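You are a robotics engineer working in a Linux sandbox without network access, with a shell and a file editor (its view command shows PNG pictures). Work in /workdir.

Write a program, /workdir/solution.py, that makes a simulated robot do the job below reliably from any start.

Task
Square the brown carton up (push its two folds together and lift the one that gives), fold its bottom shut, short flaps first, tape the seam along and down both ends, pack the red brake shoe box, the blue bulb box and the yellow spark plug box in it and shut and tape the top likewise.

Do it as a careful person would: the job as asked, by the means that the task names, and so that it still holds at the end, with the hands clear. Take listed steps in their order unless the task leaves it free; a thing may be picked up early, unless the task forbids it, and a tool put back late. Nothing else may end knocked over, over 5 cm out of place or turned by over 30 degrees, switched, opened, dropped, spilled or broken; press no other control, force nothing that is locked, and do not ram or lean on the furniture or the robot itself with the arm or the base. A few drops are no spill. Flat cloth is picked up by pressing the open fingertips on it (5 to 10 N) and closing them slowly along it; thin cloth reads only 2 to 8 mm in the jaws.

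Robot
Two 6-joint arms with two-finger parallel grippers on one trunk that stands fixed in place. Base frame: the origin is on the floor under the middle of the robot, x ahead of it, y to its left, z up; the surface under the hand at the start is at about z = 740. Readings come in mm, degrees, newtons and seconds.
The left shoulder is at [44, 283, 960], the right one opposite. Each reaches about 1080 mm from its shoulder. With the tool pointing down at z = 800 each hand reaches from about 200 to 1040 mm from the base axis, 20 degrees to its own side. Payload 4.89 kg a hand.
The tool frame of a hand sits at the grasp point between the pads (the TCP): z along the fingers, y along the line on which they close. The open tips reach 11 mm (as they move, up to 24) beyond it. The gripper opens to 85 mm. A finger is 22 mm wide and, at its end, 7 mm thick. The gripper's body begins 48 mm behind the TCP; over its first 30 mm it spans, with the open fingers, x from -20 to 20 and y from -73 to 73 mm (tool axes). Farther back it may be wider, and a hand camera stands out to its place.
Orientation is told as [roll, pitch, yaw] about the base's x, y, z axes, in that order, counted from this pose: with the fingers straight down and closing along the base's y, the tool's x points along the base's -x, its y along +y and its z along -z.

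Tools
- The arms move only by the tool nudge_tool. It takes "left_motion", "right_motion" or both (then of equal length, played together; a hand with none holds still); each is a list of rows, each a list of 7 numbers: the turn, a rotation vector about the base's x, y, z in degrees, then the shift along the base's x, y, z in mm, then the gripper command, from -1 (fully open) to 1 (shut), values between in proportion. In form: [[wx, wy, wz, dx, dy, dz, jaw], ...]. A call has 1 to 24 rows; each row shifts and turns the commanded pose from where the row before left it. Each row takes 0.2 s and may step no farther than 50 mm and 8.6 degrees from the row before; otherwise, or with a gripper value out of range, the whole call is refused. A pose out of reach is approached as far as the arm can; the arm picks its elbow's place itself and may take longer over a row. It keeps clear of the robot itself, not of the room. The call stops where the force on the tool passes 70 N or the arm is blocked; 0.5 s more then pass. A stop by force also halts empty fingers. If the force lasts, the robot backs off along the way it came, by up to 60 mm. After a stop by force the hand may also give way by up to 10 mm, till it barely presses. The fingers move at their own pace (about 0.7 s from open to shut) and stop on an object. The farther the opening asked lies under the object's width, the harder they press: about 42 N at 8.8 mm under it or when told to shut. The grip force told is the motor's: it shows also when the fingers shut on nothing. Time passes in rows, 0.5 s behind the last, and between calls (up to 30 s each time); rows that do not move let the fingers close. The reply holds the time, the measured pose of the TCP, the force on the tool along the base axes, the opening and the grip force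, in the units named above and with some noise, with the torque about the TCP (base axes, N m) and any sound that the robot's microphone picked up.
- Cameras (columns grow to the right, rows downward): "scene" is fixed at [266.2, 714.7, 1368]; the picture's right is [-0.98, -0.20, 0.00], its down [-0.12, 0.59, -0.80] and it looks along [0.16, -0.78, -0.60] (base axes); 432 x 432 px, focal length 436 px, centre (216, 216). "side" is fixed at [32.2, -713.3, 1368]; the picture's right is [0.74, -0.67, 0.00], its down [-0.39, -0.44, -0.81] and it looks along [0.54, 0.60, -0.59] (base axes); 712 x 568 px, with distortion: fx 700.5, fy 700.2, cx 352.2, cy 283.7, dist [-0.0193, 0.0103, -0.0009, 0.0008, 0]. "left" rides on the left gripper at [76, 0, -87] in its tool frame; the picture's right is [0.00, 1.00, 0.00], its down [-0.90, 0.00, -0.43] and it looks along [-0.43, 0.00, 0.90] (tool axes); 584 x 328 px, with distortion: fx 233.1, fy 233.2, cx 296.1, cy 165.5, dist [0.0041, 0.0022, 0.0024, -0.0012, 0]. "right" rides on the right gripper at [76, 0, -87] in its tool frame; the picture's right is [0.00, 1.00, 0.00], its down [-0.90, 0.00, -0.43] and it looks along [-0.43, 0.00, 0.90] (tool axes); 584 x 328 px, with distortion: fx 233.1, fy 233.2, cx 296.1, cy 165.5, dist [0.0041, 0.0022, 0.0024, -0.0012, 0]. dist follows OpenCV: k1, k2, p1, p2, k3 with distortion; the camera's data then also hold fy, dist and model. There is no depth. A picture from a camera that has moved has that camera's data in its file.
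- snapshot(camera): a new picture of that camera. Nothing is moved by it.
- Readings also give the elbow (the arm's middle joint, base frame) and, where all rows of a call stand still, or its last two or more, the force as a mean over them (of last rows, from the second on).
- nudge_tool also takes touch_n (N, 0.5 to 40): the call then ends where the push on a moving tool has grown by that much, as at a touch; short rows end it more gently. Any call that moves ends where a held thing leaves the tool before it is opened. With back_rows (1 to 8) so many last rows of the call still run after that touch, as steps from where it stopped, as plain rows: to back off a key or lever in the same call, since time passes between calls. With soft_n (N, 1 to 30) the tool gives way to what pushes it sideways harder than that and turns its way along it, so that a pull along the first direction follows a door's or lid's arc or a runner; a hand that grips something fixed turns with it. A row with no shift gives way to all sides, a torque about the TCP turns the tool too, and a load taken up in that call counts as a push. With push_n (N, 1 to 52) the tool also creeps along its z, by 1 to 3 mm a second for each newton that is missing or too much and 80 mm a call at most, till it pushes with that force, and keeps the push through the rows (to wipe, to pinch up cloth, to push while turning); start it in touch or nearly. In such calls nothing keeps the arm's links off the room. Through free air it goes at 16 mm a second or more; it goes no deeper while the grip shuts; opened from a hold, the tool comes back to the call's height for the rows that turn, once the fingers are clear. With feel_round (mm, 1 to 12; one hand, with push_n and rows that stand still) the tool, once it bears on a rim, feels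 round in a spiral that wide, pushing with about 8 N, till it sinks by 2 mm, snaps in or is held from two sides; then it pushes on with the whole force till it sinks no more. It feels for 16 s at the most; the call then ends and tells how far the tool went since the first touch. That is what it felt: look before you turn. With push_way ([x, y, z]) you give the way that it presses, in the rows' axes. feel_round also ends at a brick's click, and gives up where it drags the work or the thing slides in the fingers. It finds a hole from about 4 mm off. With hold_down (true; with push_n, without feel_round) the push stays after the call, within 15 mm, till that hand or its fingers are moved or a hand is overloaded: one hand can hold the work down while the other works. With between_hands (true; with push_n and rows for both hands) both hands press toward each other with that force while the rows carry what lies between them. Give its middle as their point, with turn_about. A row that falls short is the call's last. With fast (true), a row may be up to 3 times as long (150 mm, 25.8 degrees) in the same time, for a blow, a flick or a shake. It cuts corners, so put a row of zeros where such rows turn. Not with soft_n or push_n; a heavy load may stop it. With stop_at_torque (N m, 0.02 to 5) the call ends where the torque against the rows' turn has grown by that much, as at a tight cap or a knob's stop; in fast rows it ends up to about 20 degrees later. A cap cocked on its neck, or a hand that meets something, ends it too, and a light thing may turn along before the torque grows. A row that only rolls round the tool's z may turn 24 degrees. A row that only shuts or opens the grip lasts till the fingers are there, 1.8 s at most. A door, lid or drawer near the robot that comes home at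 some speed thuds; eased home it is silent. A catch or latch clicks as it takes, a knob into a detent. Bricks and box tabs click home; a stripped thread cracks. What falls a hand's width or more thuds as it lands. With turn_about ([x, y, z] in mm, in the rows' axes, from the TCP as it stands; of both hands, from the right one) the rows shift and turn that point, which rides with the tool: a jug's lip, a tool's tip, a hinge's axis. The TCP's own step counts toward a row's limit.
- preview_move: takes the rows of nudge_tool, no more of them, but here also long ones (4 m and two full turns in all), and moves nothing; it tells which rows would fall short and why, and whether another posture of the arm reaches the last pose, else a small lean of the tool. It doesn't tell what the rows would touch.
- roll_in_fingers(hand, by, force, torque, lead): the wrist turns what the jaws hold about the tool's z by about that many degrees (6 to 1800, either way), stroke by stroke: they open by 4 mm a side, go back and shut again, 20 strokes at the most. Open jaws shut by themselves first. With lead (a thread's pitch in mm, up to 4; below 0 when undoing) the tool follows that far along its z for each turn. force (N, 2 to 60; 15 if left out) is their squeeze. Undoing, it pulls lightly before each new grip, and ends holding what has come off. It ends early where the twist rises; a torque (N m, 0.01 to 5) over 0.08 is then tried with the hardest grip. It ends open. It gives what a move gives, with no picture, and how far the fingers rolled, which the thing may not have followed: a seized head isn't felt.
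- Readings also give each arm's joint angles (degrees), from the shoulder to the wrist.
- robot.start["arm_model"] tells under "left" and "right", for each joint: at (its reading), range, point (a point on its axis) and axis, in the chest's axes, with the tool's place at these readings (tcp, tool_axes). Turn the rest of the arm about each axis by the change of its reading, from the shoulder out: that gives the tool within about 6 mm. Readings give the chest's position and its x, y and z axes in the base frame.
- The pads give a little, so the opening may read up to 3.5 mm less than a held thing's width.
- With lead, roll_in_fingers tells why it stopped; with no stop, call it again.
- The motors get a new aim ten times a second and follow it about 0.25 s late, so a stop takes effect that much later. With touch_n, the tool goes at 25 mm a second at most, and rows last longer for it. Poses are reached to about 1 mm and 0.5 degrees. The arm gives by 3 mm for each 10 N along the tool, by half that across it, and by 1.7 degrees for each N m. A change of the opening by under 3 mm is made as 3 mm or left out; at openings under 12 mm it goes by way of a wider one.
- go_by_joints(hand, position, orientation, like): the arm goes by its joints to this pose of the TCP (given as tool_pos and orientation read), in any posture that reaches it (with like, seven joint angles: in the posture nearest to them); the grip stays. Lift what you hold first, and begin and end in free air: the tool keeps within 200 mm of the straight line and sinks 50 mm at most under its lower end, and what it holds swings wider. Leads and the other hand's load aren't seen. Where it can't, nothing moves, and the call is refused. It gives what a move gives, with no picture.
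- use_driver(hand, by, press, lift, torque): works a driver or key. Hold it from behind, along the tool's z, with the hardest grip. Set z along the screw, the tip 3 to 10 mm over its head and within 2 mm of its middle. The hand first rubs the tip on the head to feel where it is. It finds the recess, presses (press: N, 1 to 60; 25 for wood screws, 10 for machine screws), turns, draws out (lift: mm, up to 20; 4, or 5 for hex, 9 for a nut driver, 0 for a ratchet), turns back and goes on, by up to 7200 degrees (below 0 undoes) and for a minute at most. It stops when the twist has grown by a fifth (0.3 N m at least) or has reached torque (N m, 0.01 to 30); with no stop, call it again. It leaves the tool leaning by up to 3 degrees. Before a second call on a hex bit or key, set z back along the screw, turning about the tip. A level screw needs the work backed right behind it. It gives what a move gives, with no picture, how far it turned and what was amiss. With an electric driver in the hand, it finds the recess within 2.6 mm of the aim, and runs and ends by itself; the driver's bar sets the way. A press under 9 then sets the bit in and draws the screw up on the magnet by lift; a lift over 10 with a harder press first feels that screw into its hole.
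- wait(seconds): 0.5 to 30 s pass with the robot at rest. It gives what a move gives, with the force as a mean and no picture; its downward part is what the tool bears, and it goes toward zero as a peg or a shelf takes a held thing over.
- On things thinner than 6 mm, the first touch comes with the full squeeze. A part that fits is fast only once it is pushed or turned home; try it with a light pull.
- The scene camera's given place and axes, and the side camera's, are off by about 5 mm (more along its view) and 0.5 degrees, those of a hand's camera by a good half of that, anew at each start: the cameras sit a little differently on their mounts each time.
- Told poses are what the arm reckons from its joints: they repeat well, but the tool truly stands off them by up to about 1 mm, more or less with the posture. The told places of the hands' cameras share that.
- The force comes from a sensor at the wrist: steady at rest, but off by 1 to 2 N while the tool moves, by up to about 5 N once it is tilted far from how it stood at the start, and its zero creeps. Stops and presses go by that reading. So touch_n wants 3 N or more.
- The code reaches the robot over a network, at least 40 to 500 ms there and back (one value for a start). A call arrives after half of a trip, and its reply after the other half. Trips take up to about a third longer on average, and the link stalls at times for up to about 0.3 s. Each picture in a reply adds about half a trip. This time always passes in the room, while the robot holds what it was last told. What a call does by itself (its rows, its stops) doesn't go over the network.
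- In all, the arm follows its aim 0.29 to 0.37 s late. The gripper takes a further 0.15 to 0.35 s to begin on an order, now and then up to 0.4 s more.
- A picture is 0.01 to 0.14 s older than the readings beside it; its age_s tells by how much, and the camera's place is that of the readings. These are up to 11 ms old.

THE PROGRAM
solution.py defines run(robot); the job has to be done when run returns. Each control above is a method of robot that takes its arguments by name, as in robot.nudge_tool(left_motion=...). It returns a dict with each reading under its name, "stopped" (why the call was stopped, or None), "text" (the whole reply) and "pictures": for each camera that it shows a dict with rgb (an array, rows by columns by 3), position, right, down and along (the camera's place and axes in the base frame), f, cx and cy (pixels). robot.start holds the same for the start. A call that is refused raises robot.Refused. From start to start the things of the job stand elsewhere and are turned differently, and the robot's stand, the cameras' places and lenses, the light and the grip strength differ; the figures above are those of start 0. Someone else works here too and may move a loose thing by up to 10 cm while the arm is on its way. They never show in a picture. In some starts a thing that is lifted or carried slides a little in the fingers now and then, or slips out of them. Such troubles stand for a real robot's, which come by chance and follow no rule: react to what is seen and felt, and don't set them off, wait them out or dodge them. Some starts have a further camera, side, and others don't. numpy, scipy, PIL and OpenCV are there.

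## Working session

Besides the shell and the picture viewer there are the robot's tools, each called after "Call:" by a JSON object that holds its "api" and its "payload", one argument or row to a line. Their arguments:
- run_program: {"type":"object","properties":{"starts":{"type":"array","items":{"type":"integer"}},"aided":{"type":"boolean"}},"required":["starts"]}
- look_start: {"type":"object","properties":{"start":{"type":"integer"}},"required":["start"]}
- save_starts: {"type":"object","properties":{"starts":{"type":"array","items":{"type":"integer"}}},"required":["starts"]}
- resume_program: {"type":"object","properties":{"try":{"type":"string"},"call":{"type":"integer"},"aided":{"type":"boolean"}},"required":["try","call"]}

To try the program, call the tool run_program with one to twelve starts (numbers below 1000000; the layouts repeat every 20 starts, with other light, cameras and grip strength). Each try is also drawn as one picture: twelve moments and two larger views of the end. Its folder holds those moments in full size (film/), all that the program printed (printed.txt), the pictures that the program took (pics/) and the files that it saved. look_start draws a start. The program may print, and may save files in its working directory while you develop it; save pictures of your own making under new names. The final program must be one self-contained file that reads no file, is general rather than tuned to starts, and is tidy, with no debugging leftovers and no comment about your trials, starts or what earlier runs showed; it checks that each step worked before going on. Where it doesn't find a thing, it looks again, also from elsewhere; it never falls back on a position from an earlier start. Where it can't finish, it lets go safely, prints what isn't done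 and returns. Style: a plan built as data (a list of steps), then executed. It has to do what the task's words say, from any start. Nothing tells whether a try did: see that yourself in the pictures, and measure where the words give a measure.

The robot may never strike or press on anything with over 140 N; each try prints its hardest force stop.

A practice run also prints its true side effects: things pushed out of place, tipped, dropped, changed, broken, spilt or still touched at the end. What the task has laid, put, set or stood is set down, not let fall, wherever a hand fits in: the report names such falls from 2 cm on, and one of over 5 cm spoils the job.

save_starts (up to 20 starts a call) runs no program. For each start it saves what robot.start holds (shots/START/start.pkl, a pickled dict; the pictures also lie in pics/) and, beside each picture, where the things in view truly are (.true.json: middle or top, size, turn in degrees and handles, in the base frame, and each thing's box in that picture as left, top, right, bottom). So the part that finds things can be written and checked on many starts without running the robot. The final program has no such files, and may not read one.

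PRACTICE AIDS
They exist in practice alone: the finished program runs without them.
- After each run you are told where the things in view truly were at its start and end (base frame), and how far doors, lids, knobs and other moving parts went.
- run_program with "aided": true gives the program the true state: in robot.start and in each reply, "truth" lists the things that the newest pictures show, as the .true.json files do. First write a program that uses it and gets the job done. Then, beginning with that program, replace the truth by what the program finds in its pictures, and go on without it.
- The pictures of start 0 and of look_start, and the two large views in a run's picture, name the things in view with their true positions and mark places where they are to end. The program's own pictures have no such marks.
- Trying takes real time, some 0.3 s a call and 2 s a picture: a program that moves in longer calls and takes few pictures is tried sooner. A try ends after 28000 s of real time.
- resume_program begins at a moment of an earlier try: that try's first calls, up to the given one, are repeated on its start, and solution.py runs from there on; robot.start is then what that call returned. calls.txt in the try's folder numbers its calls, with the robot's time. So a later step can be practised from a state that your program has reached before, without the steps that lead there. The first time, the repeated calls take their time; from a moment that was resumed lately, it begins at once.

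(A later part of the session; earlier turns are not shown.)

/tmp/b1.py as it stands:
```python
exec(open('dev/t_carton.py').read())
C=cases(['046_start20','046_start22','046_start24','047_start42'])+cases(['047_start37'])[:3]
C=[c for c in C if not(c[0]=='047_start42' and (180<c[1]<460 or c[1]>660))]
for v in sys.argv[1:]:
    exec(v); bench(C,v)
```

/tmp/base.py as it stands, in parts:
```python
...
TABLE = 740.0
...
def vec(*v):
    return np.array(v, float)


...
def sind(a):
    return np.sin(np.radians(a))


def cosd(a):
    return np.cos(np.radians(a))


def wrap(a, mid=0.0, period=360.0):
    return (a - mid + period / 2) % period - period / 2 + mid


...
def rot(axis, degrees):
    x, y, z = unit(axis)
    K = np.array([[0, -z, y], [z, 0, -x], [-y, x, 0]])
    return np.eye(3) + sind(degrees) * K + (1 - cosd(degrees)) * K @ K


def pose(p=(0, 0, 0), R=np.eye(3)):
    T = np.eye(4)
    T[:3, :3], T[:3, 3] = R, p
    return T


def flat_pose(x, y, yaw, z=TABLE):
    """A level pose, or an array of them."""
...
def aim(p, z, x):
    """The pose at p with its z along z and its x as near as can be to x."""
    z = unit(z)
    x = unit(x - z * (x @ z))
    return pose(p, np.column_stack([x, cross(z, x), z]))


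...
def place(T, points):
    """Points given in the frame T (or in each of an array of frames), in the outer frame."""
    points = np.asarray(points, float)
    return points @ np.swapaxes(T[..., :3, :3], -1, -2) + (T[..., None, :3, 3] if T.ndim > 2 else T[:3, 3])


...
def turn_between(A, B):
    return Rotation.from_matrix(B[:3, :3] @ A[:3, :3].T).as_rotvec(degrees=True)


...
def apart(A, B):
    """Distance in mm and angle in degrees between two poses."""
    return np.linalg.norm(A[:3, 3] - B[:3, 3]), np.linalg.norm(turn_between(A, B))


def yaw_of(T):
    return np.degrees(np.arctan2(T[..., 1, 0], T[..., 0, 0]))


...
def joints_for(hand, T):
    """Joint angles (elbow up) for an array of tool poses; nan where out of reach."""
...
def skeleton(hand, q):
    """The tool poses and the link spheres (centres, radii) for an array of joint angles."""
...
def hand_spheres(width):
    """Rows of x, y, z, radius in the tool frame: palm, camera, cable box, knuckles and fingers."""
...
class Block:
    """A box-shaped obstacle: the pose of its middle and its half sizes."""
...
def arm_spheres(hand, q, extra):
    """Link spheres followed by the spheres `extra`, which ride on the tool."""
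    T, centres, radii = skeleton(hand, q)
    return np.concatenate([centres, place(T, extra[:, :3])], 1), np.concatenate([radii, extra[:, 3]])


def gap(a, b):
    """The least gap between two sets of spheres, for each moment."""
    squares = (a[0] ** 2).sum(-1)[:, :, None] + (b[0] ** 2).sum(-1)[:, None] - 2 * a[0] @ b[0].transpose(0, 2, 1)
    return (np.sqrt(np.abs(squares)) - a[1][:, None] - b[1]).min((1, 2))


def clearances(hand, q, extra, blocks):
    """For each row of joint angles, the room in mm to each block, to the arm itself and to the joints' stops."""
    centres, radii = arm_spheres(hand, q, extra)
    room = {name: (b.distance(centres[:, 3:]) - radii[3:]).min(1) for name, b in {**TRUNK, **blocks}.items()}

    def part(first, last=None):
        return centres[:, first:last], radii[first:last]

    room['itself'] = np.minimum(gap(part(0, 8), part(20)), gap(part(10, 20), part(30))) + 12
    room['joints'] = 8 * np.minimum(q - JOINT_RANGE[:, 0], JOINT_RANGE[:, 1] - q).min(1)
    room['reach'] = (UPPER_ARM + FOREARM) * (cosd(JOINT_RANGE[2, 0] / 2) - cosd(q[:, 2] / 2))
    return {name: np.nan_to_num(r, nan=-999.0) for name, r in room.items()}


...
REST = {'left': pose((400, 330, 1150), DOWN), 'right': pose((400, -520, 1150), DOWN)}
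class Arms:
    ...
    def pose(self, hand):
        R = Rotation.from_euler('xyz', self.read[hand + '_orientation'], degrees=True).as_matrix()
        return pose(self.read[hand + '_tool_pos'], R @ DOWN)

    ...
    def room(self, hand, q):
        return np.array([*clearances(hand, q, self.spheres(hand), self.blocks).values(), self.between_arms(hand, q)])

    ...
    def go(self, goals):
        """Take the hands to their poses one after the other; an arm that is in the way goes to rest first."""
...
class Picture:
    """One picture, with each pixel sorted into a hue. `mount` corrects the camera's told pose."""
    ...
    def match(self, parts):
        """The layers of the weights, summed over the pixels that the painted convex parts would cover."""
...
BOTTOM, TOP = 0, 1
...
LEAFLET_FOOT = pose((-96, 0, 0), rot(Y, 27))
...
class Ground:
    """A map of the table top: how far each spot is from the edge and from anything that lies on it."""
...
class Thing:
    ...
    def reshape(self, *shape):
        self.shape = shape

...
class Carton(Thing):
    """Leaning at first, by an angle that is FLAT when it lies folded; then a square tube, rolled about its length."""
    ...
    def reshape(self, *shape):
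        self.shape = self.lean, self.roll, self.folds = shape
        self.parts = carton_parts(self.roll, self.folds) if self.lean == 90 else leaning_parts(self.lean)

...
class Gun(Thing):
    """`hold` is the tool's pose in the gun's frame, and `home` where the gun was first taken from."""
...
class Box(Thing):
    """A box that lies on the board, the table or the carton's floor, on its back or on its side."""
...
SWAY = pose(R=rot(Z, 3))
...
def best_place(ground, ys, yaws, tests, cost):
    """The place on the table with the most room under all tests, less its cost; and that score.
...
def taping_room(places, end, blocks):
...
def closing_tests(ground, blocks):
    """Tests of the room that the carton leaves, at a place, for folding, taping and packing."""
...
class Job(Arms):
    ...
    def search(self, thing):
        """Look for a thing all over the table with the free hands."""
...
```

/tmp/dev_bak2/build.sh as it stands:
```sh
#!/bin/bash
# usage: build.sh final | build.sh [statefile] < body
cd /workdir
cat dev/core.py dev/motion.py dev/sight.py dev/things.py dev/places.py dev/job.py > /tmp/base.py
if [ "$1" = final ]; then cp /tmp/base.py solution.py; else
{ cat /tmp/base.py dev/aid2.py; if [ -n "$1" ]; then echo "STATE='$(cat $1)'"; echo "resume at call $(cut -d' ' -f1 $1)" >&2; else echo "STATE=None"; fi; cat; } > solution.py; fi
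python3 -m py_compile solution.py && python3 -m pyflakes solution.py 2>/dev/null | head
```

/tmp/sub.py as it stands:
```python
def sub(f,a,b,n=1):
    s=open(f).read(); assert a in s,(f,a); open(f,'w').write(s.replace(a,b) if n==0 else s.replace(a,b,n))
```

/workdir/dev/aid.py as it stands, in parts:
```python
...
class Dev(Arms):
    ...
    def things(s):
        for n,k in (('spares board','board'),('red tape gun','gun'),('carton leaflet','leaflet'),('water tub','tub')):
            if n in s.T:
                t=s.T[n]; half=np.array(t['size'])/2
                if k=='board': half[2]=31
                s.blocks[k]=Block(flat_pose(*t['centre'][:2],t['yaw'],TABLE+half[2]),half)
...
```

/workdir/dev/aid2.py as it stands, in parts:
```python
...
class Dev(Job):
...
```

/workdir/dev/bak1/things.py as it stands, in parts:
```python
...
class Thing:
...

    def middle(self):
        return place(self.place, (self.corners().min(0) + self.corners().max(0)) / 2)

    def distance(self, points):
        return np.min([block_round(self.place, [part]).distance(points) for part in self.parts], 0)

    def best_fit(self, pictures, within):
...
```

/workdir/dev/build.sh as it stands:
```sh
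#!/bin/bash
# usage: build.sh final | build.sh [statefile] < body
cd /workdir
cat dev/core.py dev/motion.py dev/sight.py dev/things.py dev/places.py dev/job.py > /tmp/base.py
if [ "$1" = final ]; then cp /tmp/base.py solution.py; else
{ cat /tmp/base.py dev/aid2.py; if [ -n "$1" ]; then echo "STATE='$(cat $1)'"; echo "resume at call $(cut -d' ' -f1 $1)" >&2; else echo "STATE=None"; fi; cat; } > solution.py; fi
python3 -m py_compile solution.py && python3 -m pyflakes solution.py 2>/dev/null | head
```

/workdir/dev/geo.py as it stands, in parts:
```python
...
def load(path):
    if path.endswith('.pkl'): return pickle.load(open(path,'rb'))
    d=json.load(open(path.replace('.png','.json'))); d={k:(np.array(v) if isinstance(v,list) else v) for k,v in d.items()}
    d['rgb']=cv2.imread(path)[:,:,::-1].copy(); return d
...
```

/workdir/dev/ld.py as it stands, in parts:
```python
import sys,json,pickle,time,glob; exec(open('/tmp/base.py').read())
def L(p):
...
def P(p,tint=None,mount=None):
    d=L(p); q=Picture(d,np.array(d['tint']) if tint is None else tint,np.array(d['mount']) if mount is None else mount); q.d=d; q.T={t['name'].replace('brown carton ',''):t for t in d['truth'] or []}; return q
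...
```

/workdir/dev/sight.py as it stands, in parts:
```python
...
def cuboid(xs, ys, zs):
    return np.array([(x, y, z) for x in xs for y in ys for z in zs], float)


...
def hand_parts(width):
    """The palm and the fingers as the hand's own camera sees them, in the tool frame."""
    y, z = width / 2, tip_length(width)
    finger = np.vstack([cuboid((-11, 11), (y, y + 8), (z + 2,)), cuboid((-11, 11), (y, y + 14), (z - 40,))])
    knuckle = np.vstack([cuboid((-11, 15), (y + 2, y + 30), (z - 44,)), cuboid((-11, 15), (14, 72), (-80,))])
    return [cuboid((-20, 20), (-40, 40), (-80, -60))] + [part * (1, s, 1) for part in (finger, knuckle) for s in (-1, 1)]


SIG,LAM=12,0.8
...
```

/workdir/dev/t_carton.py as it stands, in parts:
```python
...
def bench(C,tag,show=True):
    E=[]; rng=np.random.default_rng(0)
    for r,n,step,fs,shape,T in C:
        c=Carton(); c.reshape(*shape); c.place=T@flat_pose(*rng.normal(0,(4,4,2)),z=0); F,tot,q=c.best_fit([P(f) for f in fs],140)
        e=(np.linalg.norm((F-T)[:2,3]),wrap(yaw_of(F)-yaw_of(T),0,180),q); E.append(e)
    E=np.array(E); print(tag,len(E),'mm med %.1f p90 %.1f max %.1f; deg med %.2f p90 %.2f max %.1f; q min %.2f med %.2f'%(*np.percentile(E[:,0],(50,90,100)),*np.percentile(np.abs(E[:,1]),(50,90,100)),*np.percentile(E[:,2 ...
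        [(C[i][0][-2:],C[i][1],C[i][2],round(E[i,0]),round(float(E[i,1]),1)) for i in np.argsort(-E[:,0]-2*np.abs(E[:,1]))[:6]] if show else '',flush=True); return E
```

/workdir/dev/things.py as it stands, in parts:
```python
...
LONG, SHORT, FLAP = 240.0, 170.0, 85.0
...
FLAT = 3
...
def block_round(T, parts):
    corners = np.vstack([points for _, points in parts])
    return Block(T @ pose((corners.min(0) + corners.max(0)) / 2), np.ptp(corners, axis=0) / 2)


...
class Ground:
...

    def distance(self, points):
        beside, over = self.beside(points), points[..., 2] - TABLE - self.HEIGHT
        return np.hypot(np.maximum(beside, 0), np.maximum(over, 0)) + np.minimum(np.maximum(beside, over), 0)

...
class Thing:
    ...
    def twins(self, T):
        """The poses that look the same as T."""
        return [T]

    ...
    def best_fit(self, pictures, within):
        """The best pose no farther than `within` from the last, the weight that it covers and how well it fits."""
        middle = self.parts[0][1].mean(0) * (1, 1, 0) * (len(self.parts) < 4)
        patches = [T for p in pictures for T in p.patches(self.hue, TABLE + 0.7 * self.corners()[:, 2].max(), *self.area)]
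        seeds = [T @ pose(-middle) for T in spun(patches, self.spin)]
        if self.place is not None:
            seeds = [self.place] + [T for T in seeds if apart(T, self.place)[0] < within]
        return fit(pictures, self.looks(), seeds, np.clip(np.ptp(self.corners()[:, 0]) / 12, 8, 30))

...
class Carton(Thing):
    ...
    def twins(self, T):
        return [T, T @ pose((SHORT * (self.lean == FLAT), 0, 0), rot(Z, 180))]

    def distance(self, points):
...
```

View /tmp/m.png

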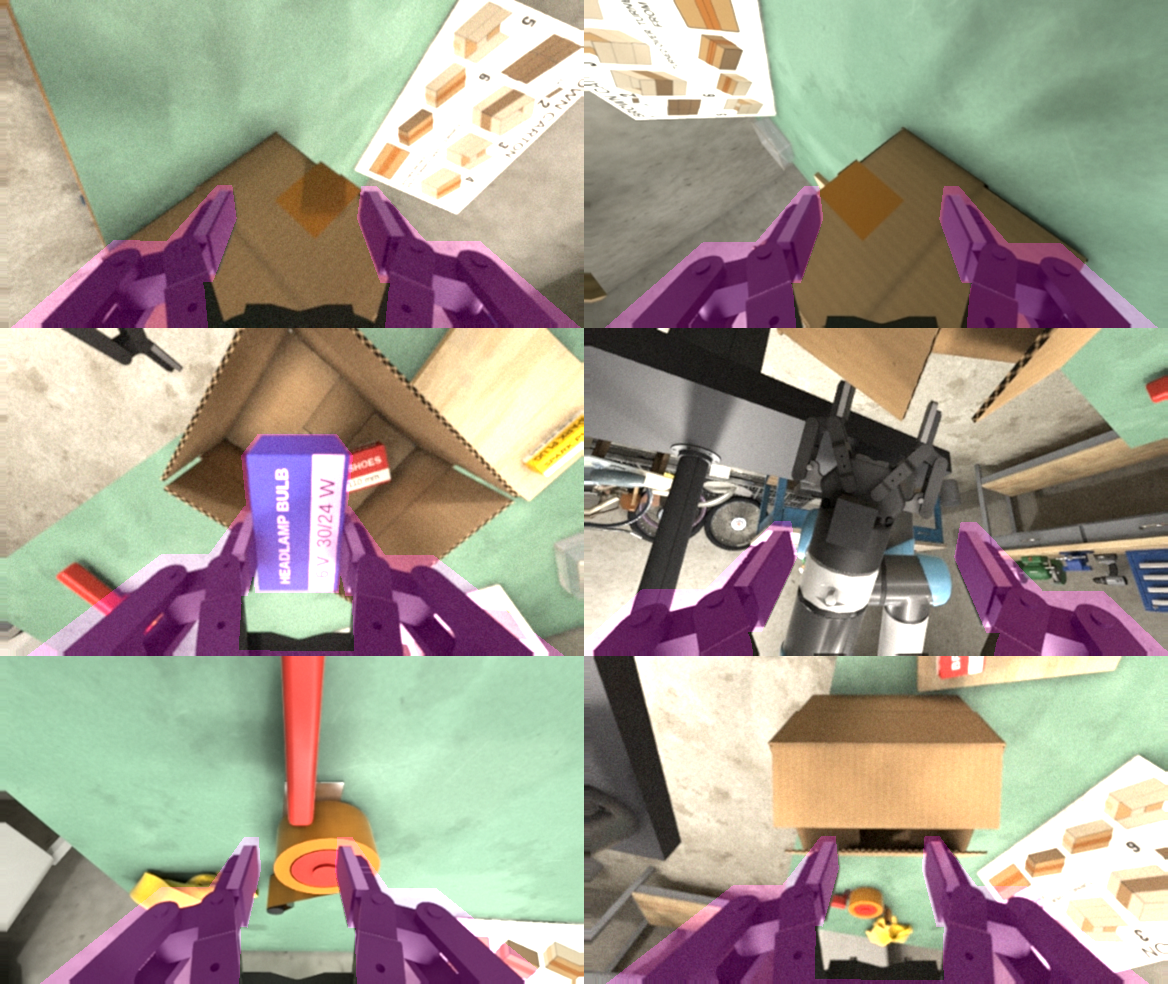

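```bash
cd /workdir; python3 - <<'E'
exec(open('/tmp/sub.py').read())
sub('dev/sight.py',"(y + 2, y + 30), (z - 44,)), cuboid((-11, 15), (14, 72), (-80,))","(y, y + 27), (z - 44,)), cuboid((-11, 15), (10, 64), (-70,))")
sub('dev/sight.py',"(-80, -60))","(-70, -52))")
sub('dev/things.py',"""        middle = self.parts[0][1].mean(0) * (1, 1, 0) * (len(self.parts) < 4)
""","")
sub('dev/things.py',"T @ pose(-middle) for","T @ pose(-self.middle()) for")
sub('dev/things.py',"""    def distance(self, points):
        return np.min([block_round""","""    def middle(self):
        \"\"\"Where, on the table, the middle of its patch of colour lies.\"\"\"
        return self.parts[0][1].mean(0) * (1, 1, 0)

    def distance(self, points):
        return np.min([block_round""")
sub('dev/things.py',"""        return [T, T @ pose((SHORT * (self.lean == FLAT), 0, 0), rot(Z, 180))]
""","""        return [T, T @ pose(2 * self.middle(), rot(Z, 180))]

    def middle(self):
        return block_round(pose(), self.parts).T[:3, 3] * (1, 1, 0)
""")
sub('dev/t_carton.py',"F,tot,q=c.best_fit([P(f) for f in fs],140)","F,tot,q=c.best_fit([P(f) for f in fs],140); F=min(c.twins(F),key=lambda t:apart(t,T)[1])")
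E
dev/build.sh final; export OMP_NUM_THREADS=1; time (python3 /tmp/b1.py "SIG,LAM=8,0.7" "SIG,LAM=5,0.8" & python3 /tmp/b1.py "SIG,LAM=8,0.85" "SIG,LAM=12,0.8"; wait)
```

```text
SIG,LAM=8,0.85 95 mm med 2.9 p90 5.7 max 13.0; deg med 0.67 p90 2.24 max 7.5; q min 0.79 med 0.91 [('22', 173, 5, 13, 7.5), ('22', 170, 5, 12, 7.4), ('22', 176, 5, 13, 6.9), ('42', 506, 6, 6, -2.7), ('22', 63, 2, 6, 2.8), ('22', 163, 5, 6, -2.5)]
SIG,LAM=8,0.7 95 mm med 2.7 p90 5.4 max 14.3; deg med 0.65 p90 2.43 max 8.6; q min 0.80 med 0.91 [('22', 173, 5, 14, 8.6), ('22', 170, 5, 13, 8.2), ('22', 176, 5, 14, 7.7), ('22', 46, 2, 5, -4.1), ('42', 116, 5, 8, -2.4), ('42', 506, 6, 6, -2.8)]
SIG,LAM=12,0.8 95 mm med 2.7 p90 4.9 max 14.4; deg med 0.67 p90 1.99 max 8.5; q min 0.79 med 0.91 [('22', 173, 5, 14, 8.5), ('22', 176, 5, 14, 7.9), ('22', 170, 5, 11, 7.0), ('22', 46, 2, 5, -3.5), ('42', 506, 6, 6, -2.8), ('22', 50, 2, 5, -3.3)]
SIG,LAM=5,0.8 95 mm med 3.0 p90 6.1 max 14.8; deg med 0.66 p90 2.94 max 8.4; q min 0.79 med 0.91 [('22', 176, 5, 15, 8.4), ('22', 170, 5, 13, 8.2), ('22', 173, 5, 13, 7.8), ('42', 560, 8, 9, 3.0), ('22', 46, 2, 5, -3.9), ('24', 52, 2, 5, 3.9)]
real	3m10.157s
user	5m54.361s
sys	0m8.855s
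```

```bash
cd /workdir; python3 - <<'E'
exec(open('/tmp/sub.py').read())
sub('dev/sight.py',"SIG,LAM=12,0.8\n","")
sub('dev/sight.py',"SIG","12")
sub('dev/sight.py',"LAM","0.8")
E
dev/build.sh final; grep -n -B3 -A8 "preview" runs/033_start14/solution.py | tail -30 | cut -c1-220; head -c 2500 runs/033_start14/printed.txt
```

```text
476-def probe(b,h,goal,out):
477-    q=np.linspace(joints_for(h,b.aim[h]),goal,25); P=skeleton(h,q)[0]
478-    rows=[[float(x) for x in (*turn_between(A,B),*(B-A)[:3,3],-0.5)] for A,B in zip(P,P[1:])]
479:    try: t=b.robot.preview_move(**{h+'_motion':rows})['text']
480-    except Exception as e: t='ERR '+str(e)
481-    out.append((h,q,joints_for(OTHER[h],b.aim[OTHER[h]]),t))
482-def run(robot):
483-    b=Dev(robot); rng=np.random.default_rng(1); out=[]
484-    b.move({'left':shifted(b.aim['left'],vec(0,60,40))})
485-    for rep in range(3):
486-      for h in HANDS:
487-        o=OTHER[h]; still=arm_spheres(o,joints_for(o,b.aim[o][None]),b.spheres(o)); q0=joints_for(h,b.aim[h]); n=0
left hand would fall short: row 18, 19, 20, 21, 22, 23, 24 (row 18: the arm would meet the other arm; short by 7.0 mm and 1.0 degrees; no clear posture reaches the last pose from here; it does with the tool turned by [-11.0, -10.0, 4.0] degrees about the base axes)
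```

```bash
cd /workdir; cat > dev/t_things.py <<'E'
# gun / box / flat carton fits on saved pictures with truth
exec(open('dev/ld.py').read()); import re,os
NAMES={'carton':'brown carton','tape gun':'red tape gun','red box':'red brake shoe box','blue box':'blue bulb box','yellow box':'yellow spark plug box'}
for r in sys.argv[1:]:
    done=set(); o=[]
    for line in open('runs/%s/log.txt'%r):
        m=re.match(r'\[(\d+) \d+s\]   fit (tape gun|\w+ box|carton) (\S*) \((-?\d+), (-?\d+), (-?\d+)\).* err (.*)',line)
        if not m or m.group(1,2) in done or (m.group(2)=='carton' and not m.group(3).startswith('(3,')): continue
        done.add(m.group(1,2)); n=int(m.group(1)); name=m.group(2)
        if n<22 : fs=sorted(glob.glob('runs/%s/c0*.png'%r))[:8]
        else: fs=glob.glob('runs/%s/c%03d?.png'%(r,n))+(glob.glob('runs/%s/c%03dl.png'%(r,n-1)) if name=='carton' else [])
        D=[L(f[:-4]) for f in fs]; T={}
        for d in D: T.update({t['name']:t for t in d['truth'] or []})
        last=json.load(open(sorted(glob.glob('runs/%s/c0*l.json'%r))[-1])); lastr=json.load(open(sorted(glob.glob('runs/%s/c0*r.json'%r))[-1])); cal={'left':last,'right':lastr}
        ps=[Picture(d,np.array(cal[d['hand']]['tint']),np.array(cal[d['hand']]['mount'])) for d in D]
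        t=Carton() if name=='carton' else Gun() if name=='tape gun' else Box(name.split()[0]); u=T.get(NAMES[name])
        if not u: continue
        if 'box' in name: t.reshape(*eval(m.group(3)))
        if n>=22: t.place=flat_pose(*map(float,m.group(4,5,6)))@flat_pose(3,-3,2,z=0)
        F,tot,q=t.best_fit(ps,140)
        if name=='carton': F=min(t.twins(F),key=lambda f:np.linalg.norm(f[:2,3]-u['centre'][:2]))
        c=place(F,(93.3,17.2,0)) if name=='tape gun' else F[:3,3]
        print(r[-2:],n,name,m.group(3)[:10],'q%.2f'%q,np.round(c[:2]-u['centre'][:2],1),round(wrap(yaw_of(F)-u['yaw'],0,180),1),'  was',m.group(7))
E
export OMP_NUM_THREADS=1; python3 dev/t_things.py 046_start24 046_start20 047_start37 > /tmp/o1.txt & python3 dev/t_things.py 047_start42 046_start22 > /tmp/o2.txt; wait; cat /tmp/o1.txt /tmp/o2.txt
```

```text
24 18 carton (3,0,[0,0, q0.97 [-0.6  0.1] 0.4   was [-0.7, 0.1] 0.4
24 18 tape gun () q0.86 [-0.8  1.6] 0.5   was [-0.8, 1.5] 0.5
24 18 red box (18.0,Fals q0.75 [1.7 3.2] -0.1   was [0.6, 3.4] -1.9
24 18 blue box (18.0,Fals q0.79 [-0.6  1.2] -0.2   was [-0.5, 0.9] -0.6
24 18 yellow box (18.0,Fals q0.71 [-0.8  3.1] 0.2   was [-1.0, 2.2] -0.4
24 23 carton (3,0,[0,0, q0.96 [1.3 0.1] 1.2   was [-1.4, 0.1] 0.5
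24 115 tape gun () q0.87 [-2.2 -0.8] 0.3   was [-2.2, -0.7] 0.3
24 186 tape gun () q0.86 [-2.6 -0.2] 0.4   was [-2.3, -0.2] 0.4
24 239 red box (18.0,Fals q0.87 [0.1 0.9] -0.3   was [0.1, 1.0] -0.1
24 256 red box (7.0,False q0.72 [-0.2  1.5] 0.6   was [-0.3, 1.5] 0.6
24 261 blue box (18.0,Fals q0.85 [-0.9  0.2] 0.2   was [-0.9, 0.5] 0.3
24 278 blue box (7.0,False q0.81 [1.8 2.3] 1.0   was [1.8, 1.3] 0.8
24 283 yellow box (18.0,Fals q0.83 [0.6 1.1] 0.1   was [0.7, 1.2] 0.1
24 301 yellow box (7.0,False q0.67 [-1.2  2.4] -0.1   was [-1.5, 2.3] -0.2
24 357 tape gun () q0.86 [-3.4 -0.3] 0.0   was [-1.8, -0.3] 0.3
24 429 tape gun () q0.86 [-3.8 -1.1] 0.0   was [-3.7, -1.1] 0.3
20 18 carton (3,0,[0,0, q0.96 [-0.2 -0.6] 0.2   was [-0.8, -0.3] 0.4
20 18 tape gun () q0.83 [-1.1  1.8] 0.4   was [-0.9, 1.7] 0.4
20 18 red box (18.0,Fals q0.58 [-2.3  0.6] -1.3   was [-2.4, 1.8] 1.0
20 18 blue box (18.0,Fals q0.70 [-1.6  1.4] -1.7   was [-2.1, 1.7] -2.0
20 18 yellow box (18.0,Fals q0.63 [-1.9  0.3] 0.2   was [-2.0, 0.5] 0.1
20 24 carton (3,0,[0,0, q0.95 [-0.4 -1.5] 0.3   was [-1.7, -2.1] 0.3
20 118 tape gun () q0.85 [-2.7 -0.1] 0.5   was [-1.6, -0.2] 0.4
37 19 carton (3,0,[0,0, q0.96 [-0.1  0.2] -0.1   was [-0.2, 0.4] -0.2
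37 19 tape gun () q0.81 [-3.3  2.4] 0.6   was [-3.1, 2.3] 0.7
37 19 red box (18.0,Fals q0.67 [2.2 3.8] -1.3   was [1.9, 2.7] -1.6
37 19 blue box (18.0,Fals q0.72 [1.5 1.3] -0.9   was [1.5, 1.8] -0.1
37 19 yellow box (18.0,Fals q0.64 [1.  2.3] -1.2   was [0.9, 2.4] -1.1
37 25 carton (3,0,[0,0, q0.91 [-0.6 -0.6] -0.7   was [0.1, -0.1] -0.4
42 18 carton (3,0,[0,0, q0.97 [ 1.6 -0.8] 0.7   was [1.5, -1.1] 0.5
42 18 red box (18.0,Fals q0.67 [3.5 0.4] -1.0   was [3.3, 0.9] 0.0
42 18 blue box (18.0,Fals q0.72 [3.1 0.4] 1.0   was [2.7, -0.4] -1.2
42 18 yellow box (18.0,Fals q0.59 [1.2 0.3] 4.7   was [0.3, -0.8] 1.9
42 23 carton (3,0,[0,0, q0.90 [1.1 0.1] -1.0   was [0.6, -0.3] -0.7
42 119 tape gun () q0.90 [-0.3  0.9] -0.0   was [-0.2, 1.0] 0.1
42 193 tape gun () q0.89 [0.3 0.4] 0.6   was [0.6, 0.6] 0.7
42 210 tape gun () q0.90 [-0.3  0.3] 0.7   was [0.0, 0.0] 0.6
42 284 tape gun () q0.89 [ 0.3 -0.1] 0.1   was [0.9, 0.3] 0.3
42 300 tape gun () q0.90 [ 0.4 -0.2] 0.2   was [0.6, -0.2] 0.2
42 375 tape gun () q0.89 [1.1 1. ] 0.2   was [0.4, 1.0] 0.2
42 391 tape gun () q0.90 [-0.1  0.7] 0.2   was [0.0, 0.7] 0.3
42 460 tape gun () q0.89 [1.  1.3] 0.2   was [1.9, 1.5] 0.4
42 526 red box (18.0,Fals q0.77 [2.5 0. ] 0.5   was [2.4, -0.1] 0.5
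42 544 red box (7.0,False q0.49 [ 2.2 -0.6] 0.4   was [2.2, -1.2] 0.0
42 549 blue box (18.0,Fals q0.81 [ 2.8 -0.6] -0.3   was [2.2, -0.8] -0.5
42 570 blue box (7.0,False q0.78 [ 3.3 -0.4] 0.1   was [2.9, -1.2] 0.0
42 574 yellow box (18.0,Fals q0.79 [ 1.8 -1.3] 0.4   was [1.8, -1.2] 0.4
42 595 yellow box (7.0,False q0.58 [ 4.1 -1.3] -0.9   was [4.4, -0.5] -0.8
42 653 tape gun () q0.90 [0.6 0.9] 0.1   was [1.0, 1.2] 0.3
42 717 tape gun () q0.90 [0.1 0.3] -0.0   was [0.3, 0.6] 0.0
42 734 tape gun () q0.90 [0.  0.1] 0.1   was [0.1, 0.1] 0.0
42 797 tape gun () q0.90 [-0.5  0.4] 0.4   was [-0.4, 0.3] 0.4
42 812 tape gun () q0.90 [-0.4  0.5] 0.5   was [-0.1, 0.4] 0.5
42 878 tape gun () q0.89 [0.  0.2] -0.1   was [0.2, 0.4] -0.2
42 895 tape gun () q0.90 [0.2 0.2] -0.2   was [0.7, -0.0] -0.4
42 956 tape gun () q0.88 [0.9 0.8] 0.6   was [0.9, 0.9] 0.5
22 20 carton (3,0,[0,0, q0.96 [0.4 0.8] 0.4   was [-0.6, -0.3] 1.0
22 20 red box (18.0,Fals q0.68 [-0.2  0.1] 0.4   was [-0.3, 0.1] 0.3
22 20 blue box (18.0,Fals q0.72 [-0.1 -0.7] -0.1   was [-0.6, -0.7] -0.5
22 20 yellow box (18.0,Fals q0.60 [0.9 1.3] 5.8   was [-1.5, -0.5] 4.8
22 25 carton (3,0,[0,0, q0.88 [0.4 0.4] 1.4   was [-2.8, -2.0] -0.2
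22 133 tape gun () q0.90 [-0.2  1.9] 0.2   was [-0.1, 1.8] 0.1
22 194 tape gun () q0.90 [0.2 1. ] 0.8   was [0.3, 1.0] 0.9
22 211 tape gun () q0.89 [0.3 1.6] 0.2   was [0.3, 1.4] 0.0
```

```bash
cd /workdir; dev/build.sh <<'E'
def rawgap(q):
    c,r=arm_spheres('right',q,hand_spheres(22)); part=lambda a,b=None:(c[:,a:b],r[a:b])
    return np.minimum(gap(part(0,8),part(20)),gap(part(10,20),part(30)))
def run(robot):
    b=Dev(robot); rng=np.random.default_rng(1); out=[]; h='right'
    b.jaw[h]=22.0; q0=vec(-40,-10,120,90,80,-40); b.go({'left':REST['left'],h:skeleton(h,q0[None])[0][0]}); q0=joints_for(h,b.aim[h])
    while len(out)<260:
        g=vec(-40,*rng.uniform((-40,125,0,20,-165),(5,163,170,130,165)))
        if len(out)%4==0: g=vec(-80,-38,163,122,68,-80)+rng.normal(0,(0,4,1,14,12,25))
        g[2]=min(g[2],163)
        Q=np.linspace(q0,g,120); G=rawgap(Q)
        if G.min()>5 or clearances(h,Q,hand_spheres(22),{})['plate'].min()<25: continue
        a=np.argmax(G<50); e=np.argmax(G<-8) or 119
        q=np.vstack([np.linspace(q0,Q[a],9),np.linspace(Q[a],Q[e],17)[1:]]); P=skeleton(h,q)[0]
        rows=[[float(x) for x in (*turn_between(A,B),*(B-A)[:3,3],1-44/85)] for A,B in zip(P,P[1:])]
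        try: t=b.robot.preview_move(right_motion=rows)['text']
        except Exception as e: t='ERR '+str(e)
        out.append((q,t))
    pickle.dump(out,open('probe.pkl','wb')); print(out[0][1])
E
```

```text
(no output)
```

Call:
{"api": "run_program", "payload": {
  "starts": [2],
  "aided": true
}}

```text
start 2: the program ran to its end; ended at 70 s after 262 calls; force stops 0; side effects: none; picture: runs/048_start2/film.png
truly, at the start (base frame, mm): brown carton middle [583.0, -195.0, 742.0], turned -66.0 degrees; red brake shoe box middle [582.0, 99.0, 776.0], turned 121.0 degrees; brown carton inside top [543.0, -213.0, 828.0], turned -66.0 degrees; blue bulb box middle [662.0, 141.0, 780.0], turned 118.0 degrees; yellow spark plug box middle [738.0, 180.0, 771.0], turned 114.0 degrees; brown carton back bottom flap middle [568.0, -388.0, 752.0], turned to 0.0 degrees (shut 90.0, open 0.0); brown carton right bottom flap middle [586.0, -419.0, 745.0], turned to -0.0 degrees (shut 90.0, open 0.0); brown carton back wall middle [654.0, -350.0, 752.0], turned to 178.0 degrees (shut 90.0, open 0.0); spares board middle [662.0, 141.0, 749.0], turned 118.0 degrees; red tape gun middle [667.0, -613.0, 769.0], turned 0.0 degrees; brown carton back top flap middle [739.0, -311.0, 752.0], turned to 0.0 degrees (shut 90.0, open 0.0); brown carton front bottom flap middle [498.0, -234.0, 742.0], turned to 0.0 degrees (shut 90.0, open 0.0); brown carton left bottom flap middle [487.0, -200.0, 749.0], turned to 0.0 degrees (shut 90.0, open 0.0); brown carton left wall middle [569.0, -163.0, 749.0], turned to 2.0 degrees (shut 90.0, open 0.0); brown carton front top flap middle [669.0, -156.0, 742.0], turned to 0.0 degrees (shut 90.0, open 0.0);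 brown carton left top flap middle [651.0, -126.0, 749.0], turned to 0.0 degrees (shut 90.0, open 0.0)
truly, at the end (base frame, mm): brown carton middle [583.0, -195.0, 742.0], turned -66.0 degrees; red brake shoe box middle [582.0, 99.0, 776.0], turned 121.0 degrees; brown carton inside top [543.0, -213.0, 828.0], turned -66.0 degrees; blue bulb box middle [662.0, 141.0, 780.0], turned 118.0 degrees; yellow spark plug box middle [738.0, 180.0, 771.0], turned 114.0 degrees; brown carton back bottom flap middle [568.0, -388.0, 752.0], turned to 0.0 degrees (shut 90.0, open 0.0); brown carton right bottom flap middle [586.0, -419.0, 745.0], turned to -0.0 degrees (shut 90.0, open 0.0); brown carton front bottom flap middle [498.0, -234.0, 742.0], turned to 0.0 degrees (shut 90.0, open 0.0); brown carton back wall middle [654.0, -350.0, 752.0], turned to 178.0 degrees (shut 90.0, open 0.0); brown carton left bottom flap middle [487.0, -200.0, 749.0], turned to 0.0 degrees (shut 90.0, open 0.0); red tape gun middle [667.0, -613.0, 769.0], turned 0.0 degrees; brown carton left wall middle [569.0, -163.0, 749.0], turned to 2.0 degrees (shut 90.0, open 0.0); brown carton back top flap middle [739.0, -311.0, 752.0], turned to 0.0 degrees (shut 90.0, open 0.0)
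truly, parts that move: brown carton back bottom flap turns from 90 (shut) to 0 (open) degrees: 0 at the start, 0 to 0 on the way, 0 at the end; brown carton right bottom flap turns from 90 (shut) to 0 (open) degrees: -0 at the start, -0 to -0 on the way, -0 at the end; brown carton back wall turns from 90 (shut) to 0 (open) degrees: 178 at the start, 178 to 178 on the way, 178 at the end; brown carton back top flap turns from 90 (shut) to 0 (open) degrees: 0 at the start, 0 to 0 on the way, 0 at the end; brown carton front bottom flap turns from 90 (shut) to 0 (open) degrees: 0 at the start, 0 to 0 on the way, 0 at the end; brown carton left bottom flap turns from 90 (shut) to 0 (open) degrees: 0 at the start, 0 to 0 on the way, 0 at the end; brown carton left wall turns from 90 (shut) to 0 (open) degrees: 2 at the start, 2 to 2 on the way, 2 at the end; brown carton front top flap turns from 90 (shut) to 0 (open) degrees: 0 at the start, 0 to 0 on the way, 0 at the end
every row is in reach
```

```bash
cd /workdir; cat > /tmp/p.py <<'E'
import pickle,re,collections; exec(open('/tmp/base.py').read())
out=pickle.load(open('runs/048_start2/probe.pkl','rb'))
names=['foot']*2+['up%d'%i for i in range(7)]+['cap']+['elb']*2+['fore%d'%i for i in range(8)]+['w1']*4+['w2']*3+['w3']*5+['palm','cam','cam2','cable']+['fing']*10
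def pairs(q):
    c,r=arm_spheres('right',q[None],hand_spheres(22)); D=np.linalg.norm(c[0][:,None]-c[0][None],axis=-1)-r[:,None]-r[None]
    M=np.full(D.shape,999.); M[:8,20:]=D[:8,20:]; M[10:20,30:]=D[10:20,30:]; i,j=np.unravel_index(M.argmin(),M.shape); return re.sub(r'\d$','',names[i]) if i!=0 else 'foot0',names[j],M[i,j]
R=collections.defaultdict(list); why=collections.Counter()
for q,t in out:
    m=re.search(r'\(row (\d+): ([^;]*)',t)
    if m: why[m.group(2)]+=1; a,b,g=pairs(q[int(m.group(1))]); R[a,b].append(round(g))
    else: a,b,g=pairs(q[-1]); R[a,b,'free'].append(round(g))
print(why)
for k in sorted(R): print(k,sorted(R[k]))
E
python3 /tmp/p.py
```

```text
Counter({"the arm would meet the robot's body": 204})
('foot', 'cam') [8]
('foot', 'fing') [16, 17, 18, 19, 22, 22, 22, 24, 24, 24, 27, 27]
('foot', 'w1', 'free') [-2, -1, -1, 1]
('foot0', 'fing') [15, 16, 17, 18, 30]
('fore', 'cam', 'free') [-8]
('up', 'cable') [9, 10, 10, 13, 13, 18]
('up', 'cam') [2, 4, 6, 8, 8, 10, 11, 11, 12, 12, 12, 13, 14, 15, 16, 16, 16, 16, 17, 18, 18, 19, 20, 22]
('up', 'cam', 'free') [-9]
('up', 'fing') [12, 12, 13, 14, 14, 14, 14, 14, 15, 15, 15, 15, 16, 16, 16, 16, 16, 17, 17, 17, 17, 17, 17, 18, 18, 18, 18, 18, 18, 18, 18, 18, 18, 19, 19, 19, 19, 19, 19, 19, 19, 19, 20, 20, 20, 20, 20, 20, 20, 20, 20, 20, 20, 20, 20, 20, 20, 20, 20, 21, 21, 21, 21, 21, 21, 21, 21, 21, 21, 21, 21, 22, 22, 22, 22, 22, 22, 22, 22, 22, 22, 22, 22, 22, 22, 22, 22, 22, 22, 22, 22, 22, 22, 23, 23, 23, 23, 23, 23, 23, 23, 23, 23, 23, 23, 23, 23, 23, 24, 24, 24, 24, 24, 24, 24, 24, 24, 24, 24, 25, 25, 25, 25, 25, 26, 26, 26, 26, 26, 26, 26, 27, 27, 27, 27, 27, 27, 27, 28, 28, 28, 28, 29, 29]
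('up', 'fing', 'free') [0]
('up', 'w2') [8, 12, 13, 14, 14, 18, 19, 20, 20, 23]
('up', 'w2', 'free') [-6, -6, -6, -6, -6, -6, -6, -6, -6, -5, -5, -5, -5, -5, -5, -5, -5, -5, -4, -4, -4, -4, -4, -4, -3, -3, -3, -3, -2, -2, -2, -2, -2, -1, -1, -1, -1, -1, -1, -1, -1, 0, 0, 0, 1, 3, 3, 3, 4]
('up', 'w3') [11, 11]
```

```bash
cd /workdir; python3 - <<'E'
exec(open('/tmp/sub.py').read())
sub('dev/core.py',"""    room['joints'] =""","""    room['upper arm'] = gap(part(0, 8), part(30, 46)) - 28
    room['joints'] =""")
E
dev/build.sh final; cat > /tmp/d2.py <<'E'
import sys,pickle,warnings; warnings.simplefilter('ignore'); exec(open('/tmp/base.py').read())
W=pickle.load(open('dev/worlds.pkl','rb'))
def gg(g): return aim((77-11*cosd(g)-21*sind(g),0,4),X*sind(g)-Z*cosd(g),-X)
_lr=least_room
def explain(tasks,blocks):
    o=[];bodies=[]
    for hand,(poses,extra) in tasks.items():
        q=np.unwrap(joints_for(hand,poses),period=360,axis=-2).reshape(-1,6); bodies.append(arm_spheres(hand,q,extra))
        o+=[(round(v.min()),hand[0]+'.'+k,int(v.argmin())) for k,v in clearances(hand,q,extra,blocks).items()]
    if len(bodies)==2: v=gap(*bodies); o.append((round(v.min()),'arms',int(v.argmin())))
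    print('     ',sorted(o)[:4]); return _lr(tasks,blocks)
def world(n):
  w=W[n]; g=Ground.__new__(Ground); g.__dict__.update(w['ground']); g.table=Block(*g.table); gun=Gun(); gun.place=flat_pose(*w['G'][:2,3],yaw_of(w['G']))
  return g,gun,{'table': Block(pose((700, 0, TABLE - 100)), (540, 1200, 100)),'tape gun':gun,'ground':g,'leaflet':Block(w['L']@LEAFLET_FOOT@pose((10,0,149)),(10,210,149)),'shelf':Block(pose((g.back-45,0,1470)),(210,1000,100))}
if __name__=='__main__':
 print([round(world(n)[0].front) for n in range(20)])
 for n in map(int,sys.argv[1:]):
  g,gun,B=world(n)
  for ga in (22,16,10):
    gun.grip=gg(ga)
    T,s=best_place(g,np.arange(-330,-40,18),np.arange(-164,-105,7),closing_tests(g,B),lambda c:0*yaw_of(c))
    print(n,ga,round(g.front),np.round(T[:2,3]),round(float(yaw_of(T))),round(s),[round(t(T[None])[0]) for t in closing_tests(g,B)],flush=True)
    least_room=explain; taping_room((T@SWAY)[None],BOTTOM,B); taping_room(T[None],TOP,B); least_room=_lr
E
export OMP_NUM_THREADS=1; python3 /tmp/d2.py 2 > /tmp/o1.txt & python3 /tmp/d2.py 7 17 > /tmp/o2.txt; wait; cat /tmp/o1.txt /tmp/o2.txt
```

```text
[250, 215, 450, 215, 215, 245, 215, 250, 245, 215, 215, 215, 245, 215, 250, 245, 245, 215, 250, 245]
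2 22 450 [576. -89.] -161 7 [7, 12, 7, 13, 64]
      [(12, 'r.reach', 0), (26, 'r.upper arm', 7), (27, 'arms', 4), (66, 'r.itself', 7)]
      [(7, 'r.upper arm', 7), (27, 'arms', 4), (39, 'r.table', 1), (47, 'r.itself', 7)]
2 16 450 [571. -98.] -161 11 [15, 12, 11, 13, 67]
      [(12, 'r.reach', 0), (27, 'arms', 4), (27, 'r.upper arm', 7), (52, 'r.joints', 3)]
      [(11, 'r.upper arm', 7), (27, 'arms', 4), (39, 'r.joints', 3), (39, 'r.table', 1)]
2 10 450 [ 562. -103.] -161 10 [16, 10, 15, 17, 67]
      [(10, 'r.reach', 0), (27, 'arms', 4), (27, 'r.upper arm', 7), (46, 'r.joints', 3)]
      [(15, 'r.upper arm', 7), (27, 'arms', 4), (30, 'r.joints', 3), (39, 'r.table', 1)]
[250, 215, 450, 215, 215, 245, 215, 250, 245, 215, 215, 215, 245, 215, 250, 245, 245, 215, 250, 245]
7 22 250 [ 450. -168.] -129 14 [45, 14, 14, 33, 79]
      [(14, 'arms', 0), (40, 'r.upper arm', 7), (42, 'r.reach', 0), (47, 'r.shelf', 2)]
      [(14, 'r.upper arm', 8), (27, 'arms', 4), (39, 'r.table', 1), (40, 'r.itself', 8)]
7 16 250 [537. -36.] -157 13 [45, 18, 13, 33, 85]
      [(18, 'r.reach', 0), (27, 'arms', 4), (31, 'r.upper arm', 7), (38, 'r.joints', 3)]
      [(13, 'r.leaflet', 0), (14, 'r.ground', 1), (17, 'r.upper arm', 7), (26, 'r.joints', 3)]
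7 10 250 [531. -46.] -157 14 [45, 14, 16, 33, 84]
      [(14, 'r.reach', 0), (27, 'arms', 4), (29, 'r.upper arm', 7), (32, 'r.joints', 3)]
      [(16, 'r.ground', 1), (16, 'r.joints', 3), (19, 'r.leaflet', 0), (19, 'r.upper arm', 7)]
17 22 215 [ 437. -199.] -129 14 [45, 14, 14, 33, 86]
      [(14, 'arms', 0), (23, 'r.shelf', 2), (31, 'r.upper arm', 7), (45, 'r.itself', 8)]
      [(14, 'r.upper arm', 8), (24, 'r.itself', 8), (27, 'arms', 4), (39, 'r.table', 1)]
17 16 215 [ 463. -298.] -143 7 [45, 8, 7, 18, 35]
      [(8, 'arms', 0), (22, 'r.upper arm', 7), (27, 'r.shelf', 2), (33, 'r.itself', 8)]
      [(7, 'r.upper arm', 8), (12, 'r.itself', 8), (27, 'arms', 4), (39, 'r.table', 1)]
17 10 215 [ 383. -162.] -122 2 [45, 2, 2, 33, 65]
      [(2, 'arms', 0), (17, 'r.upper arm', 7), (27, 'r.itself', 8), (65, 'l.head', 4)]
      [(2, 'r.upper arm', 8), (5, 'r.itself', 8), (27, 'arms', 4), (39, 'r.table', 1)]
```

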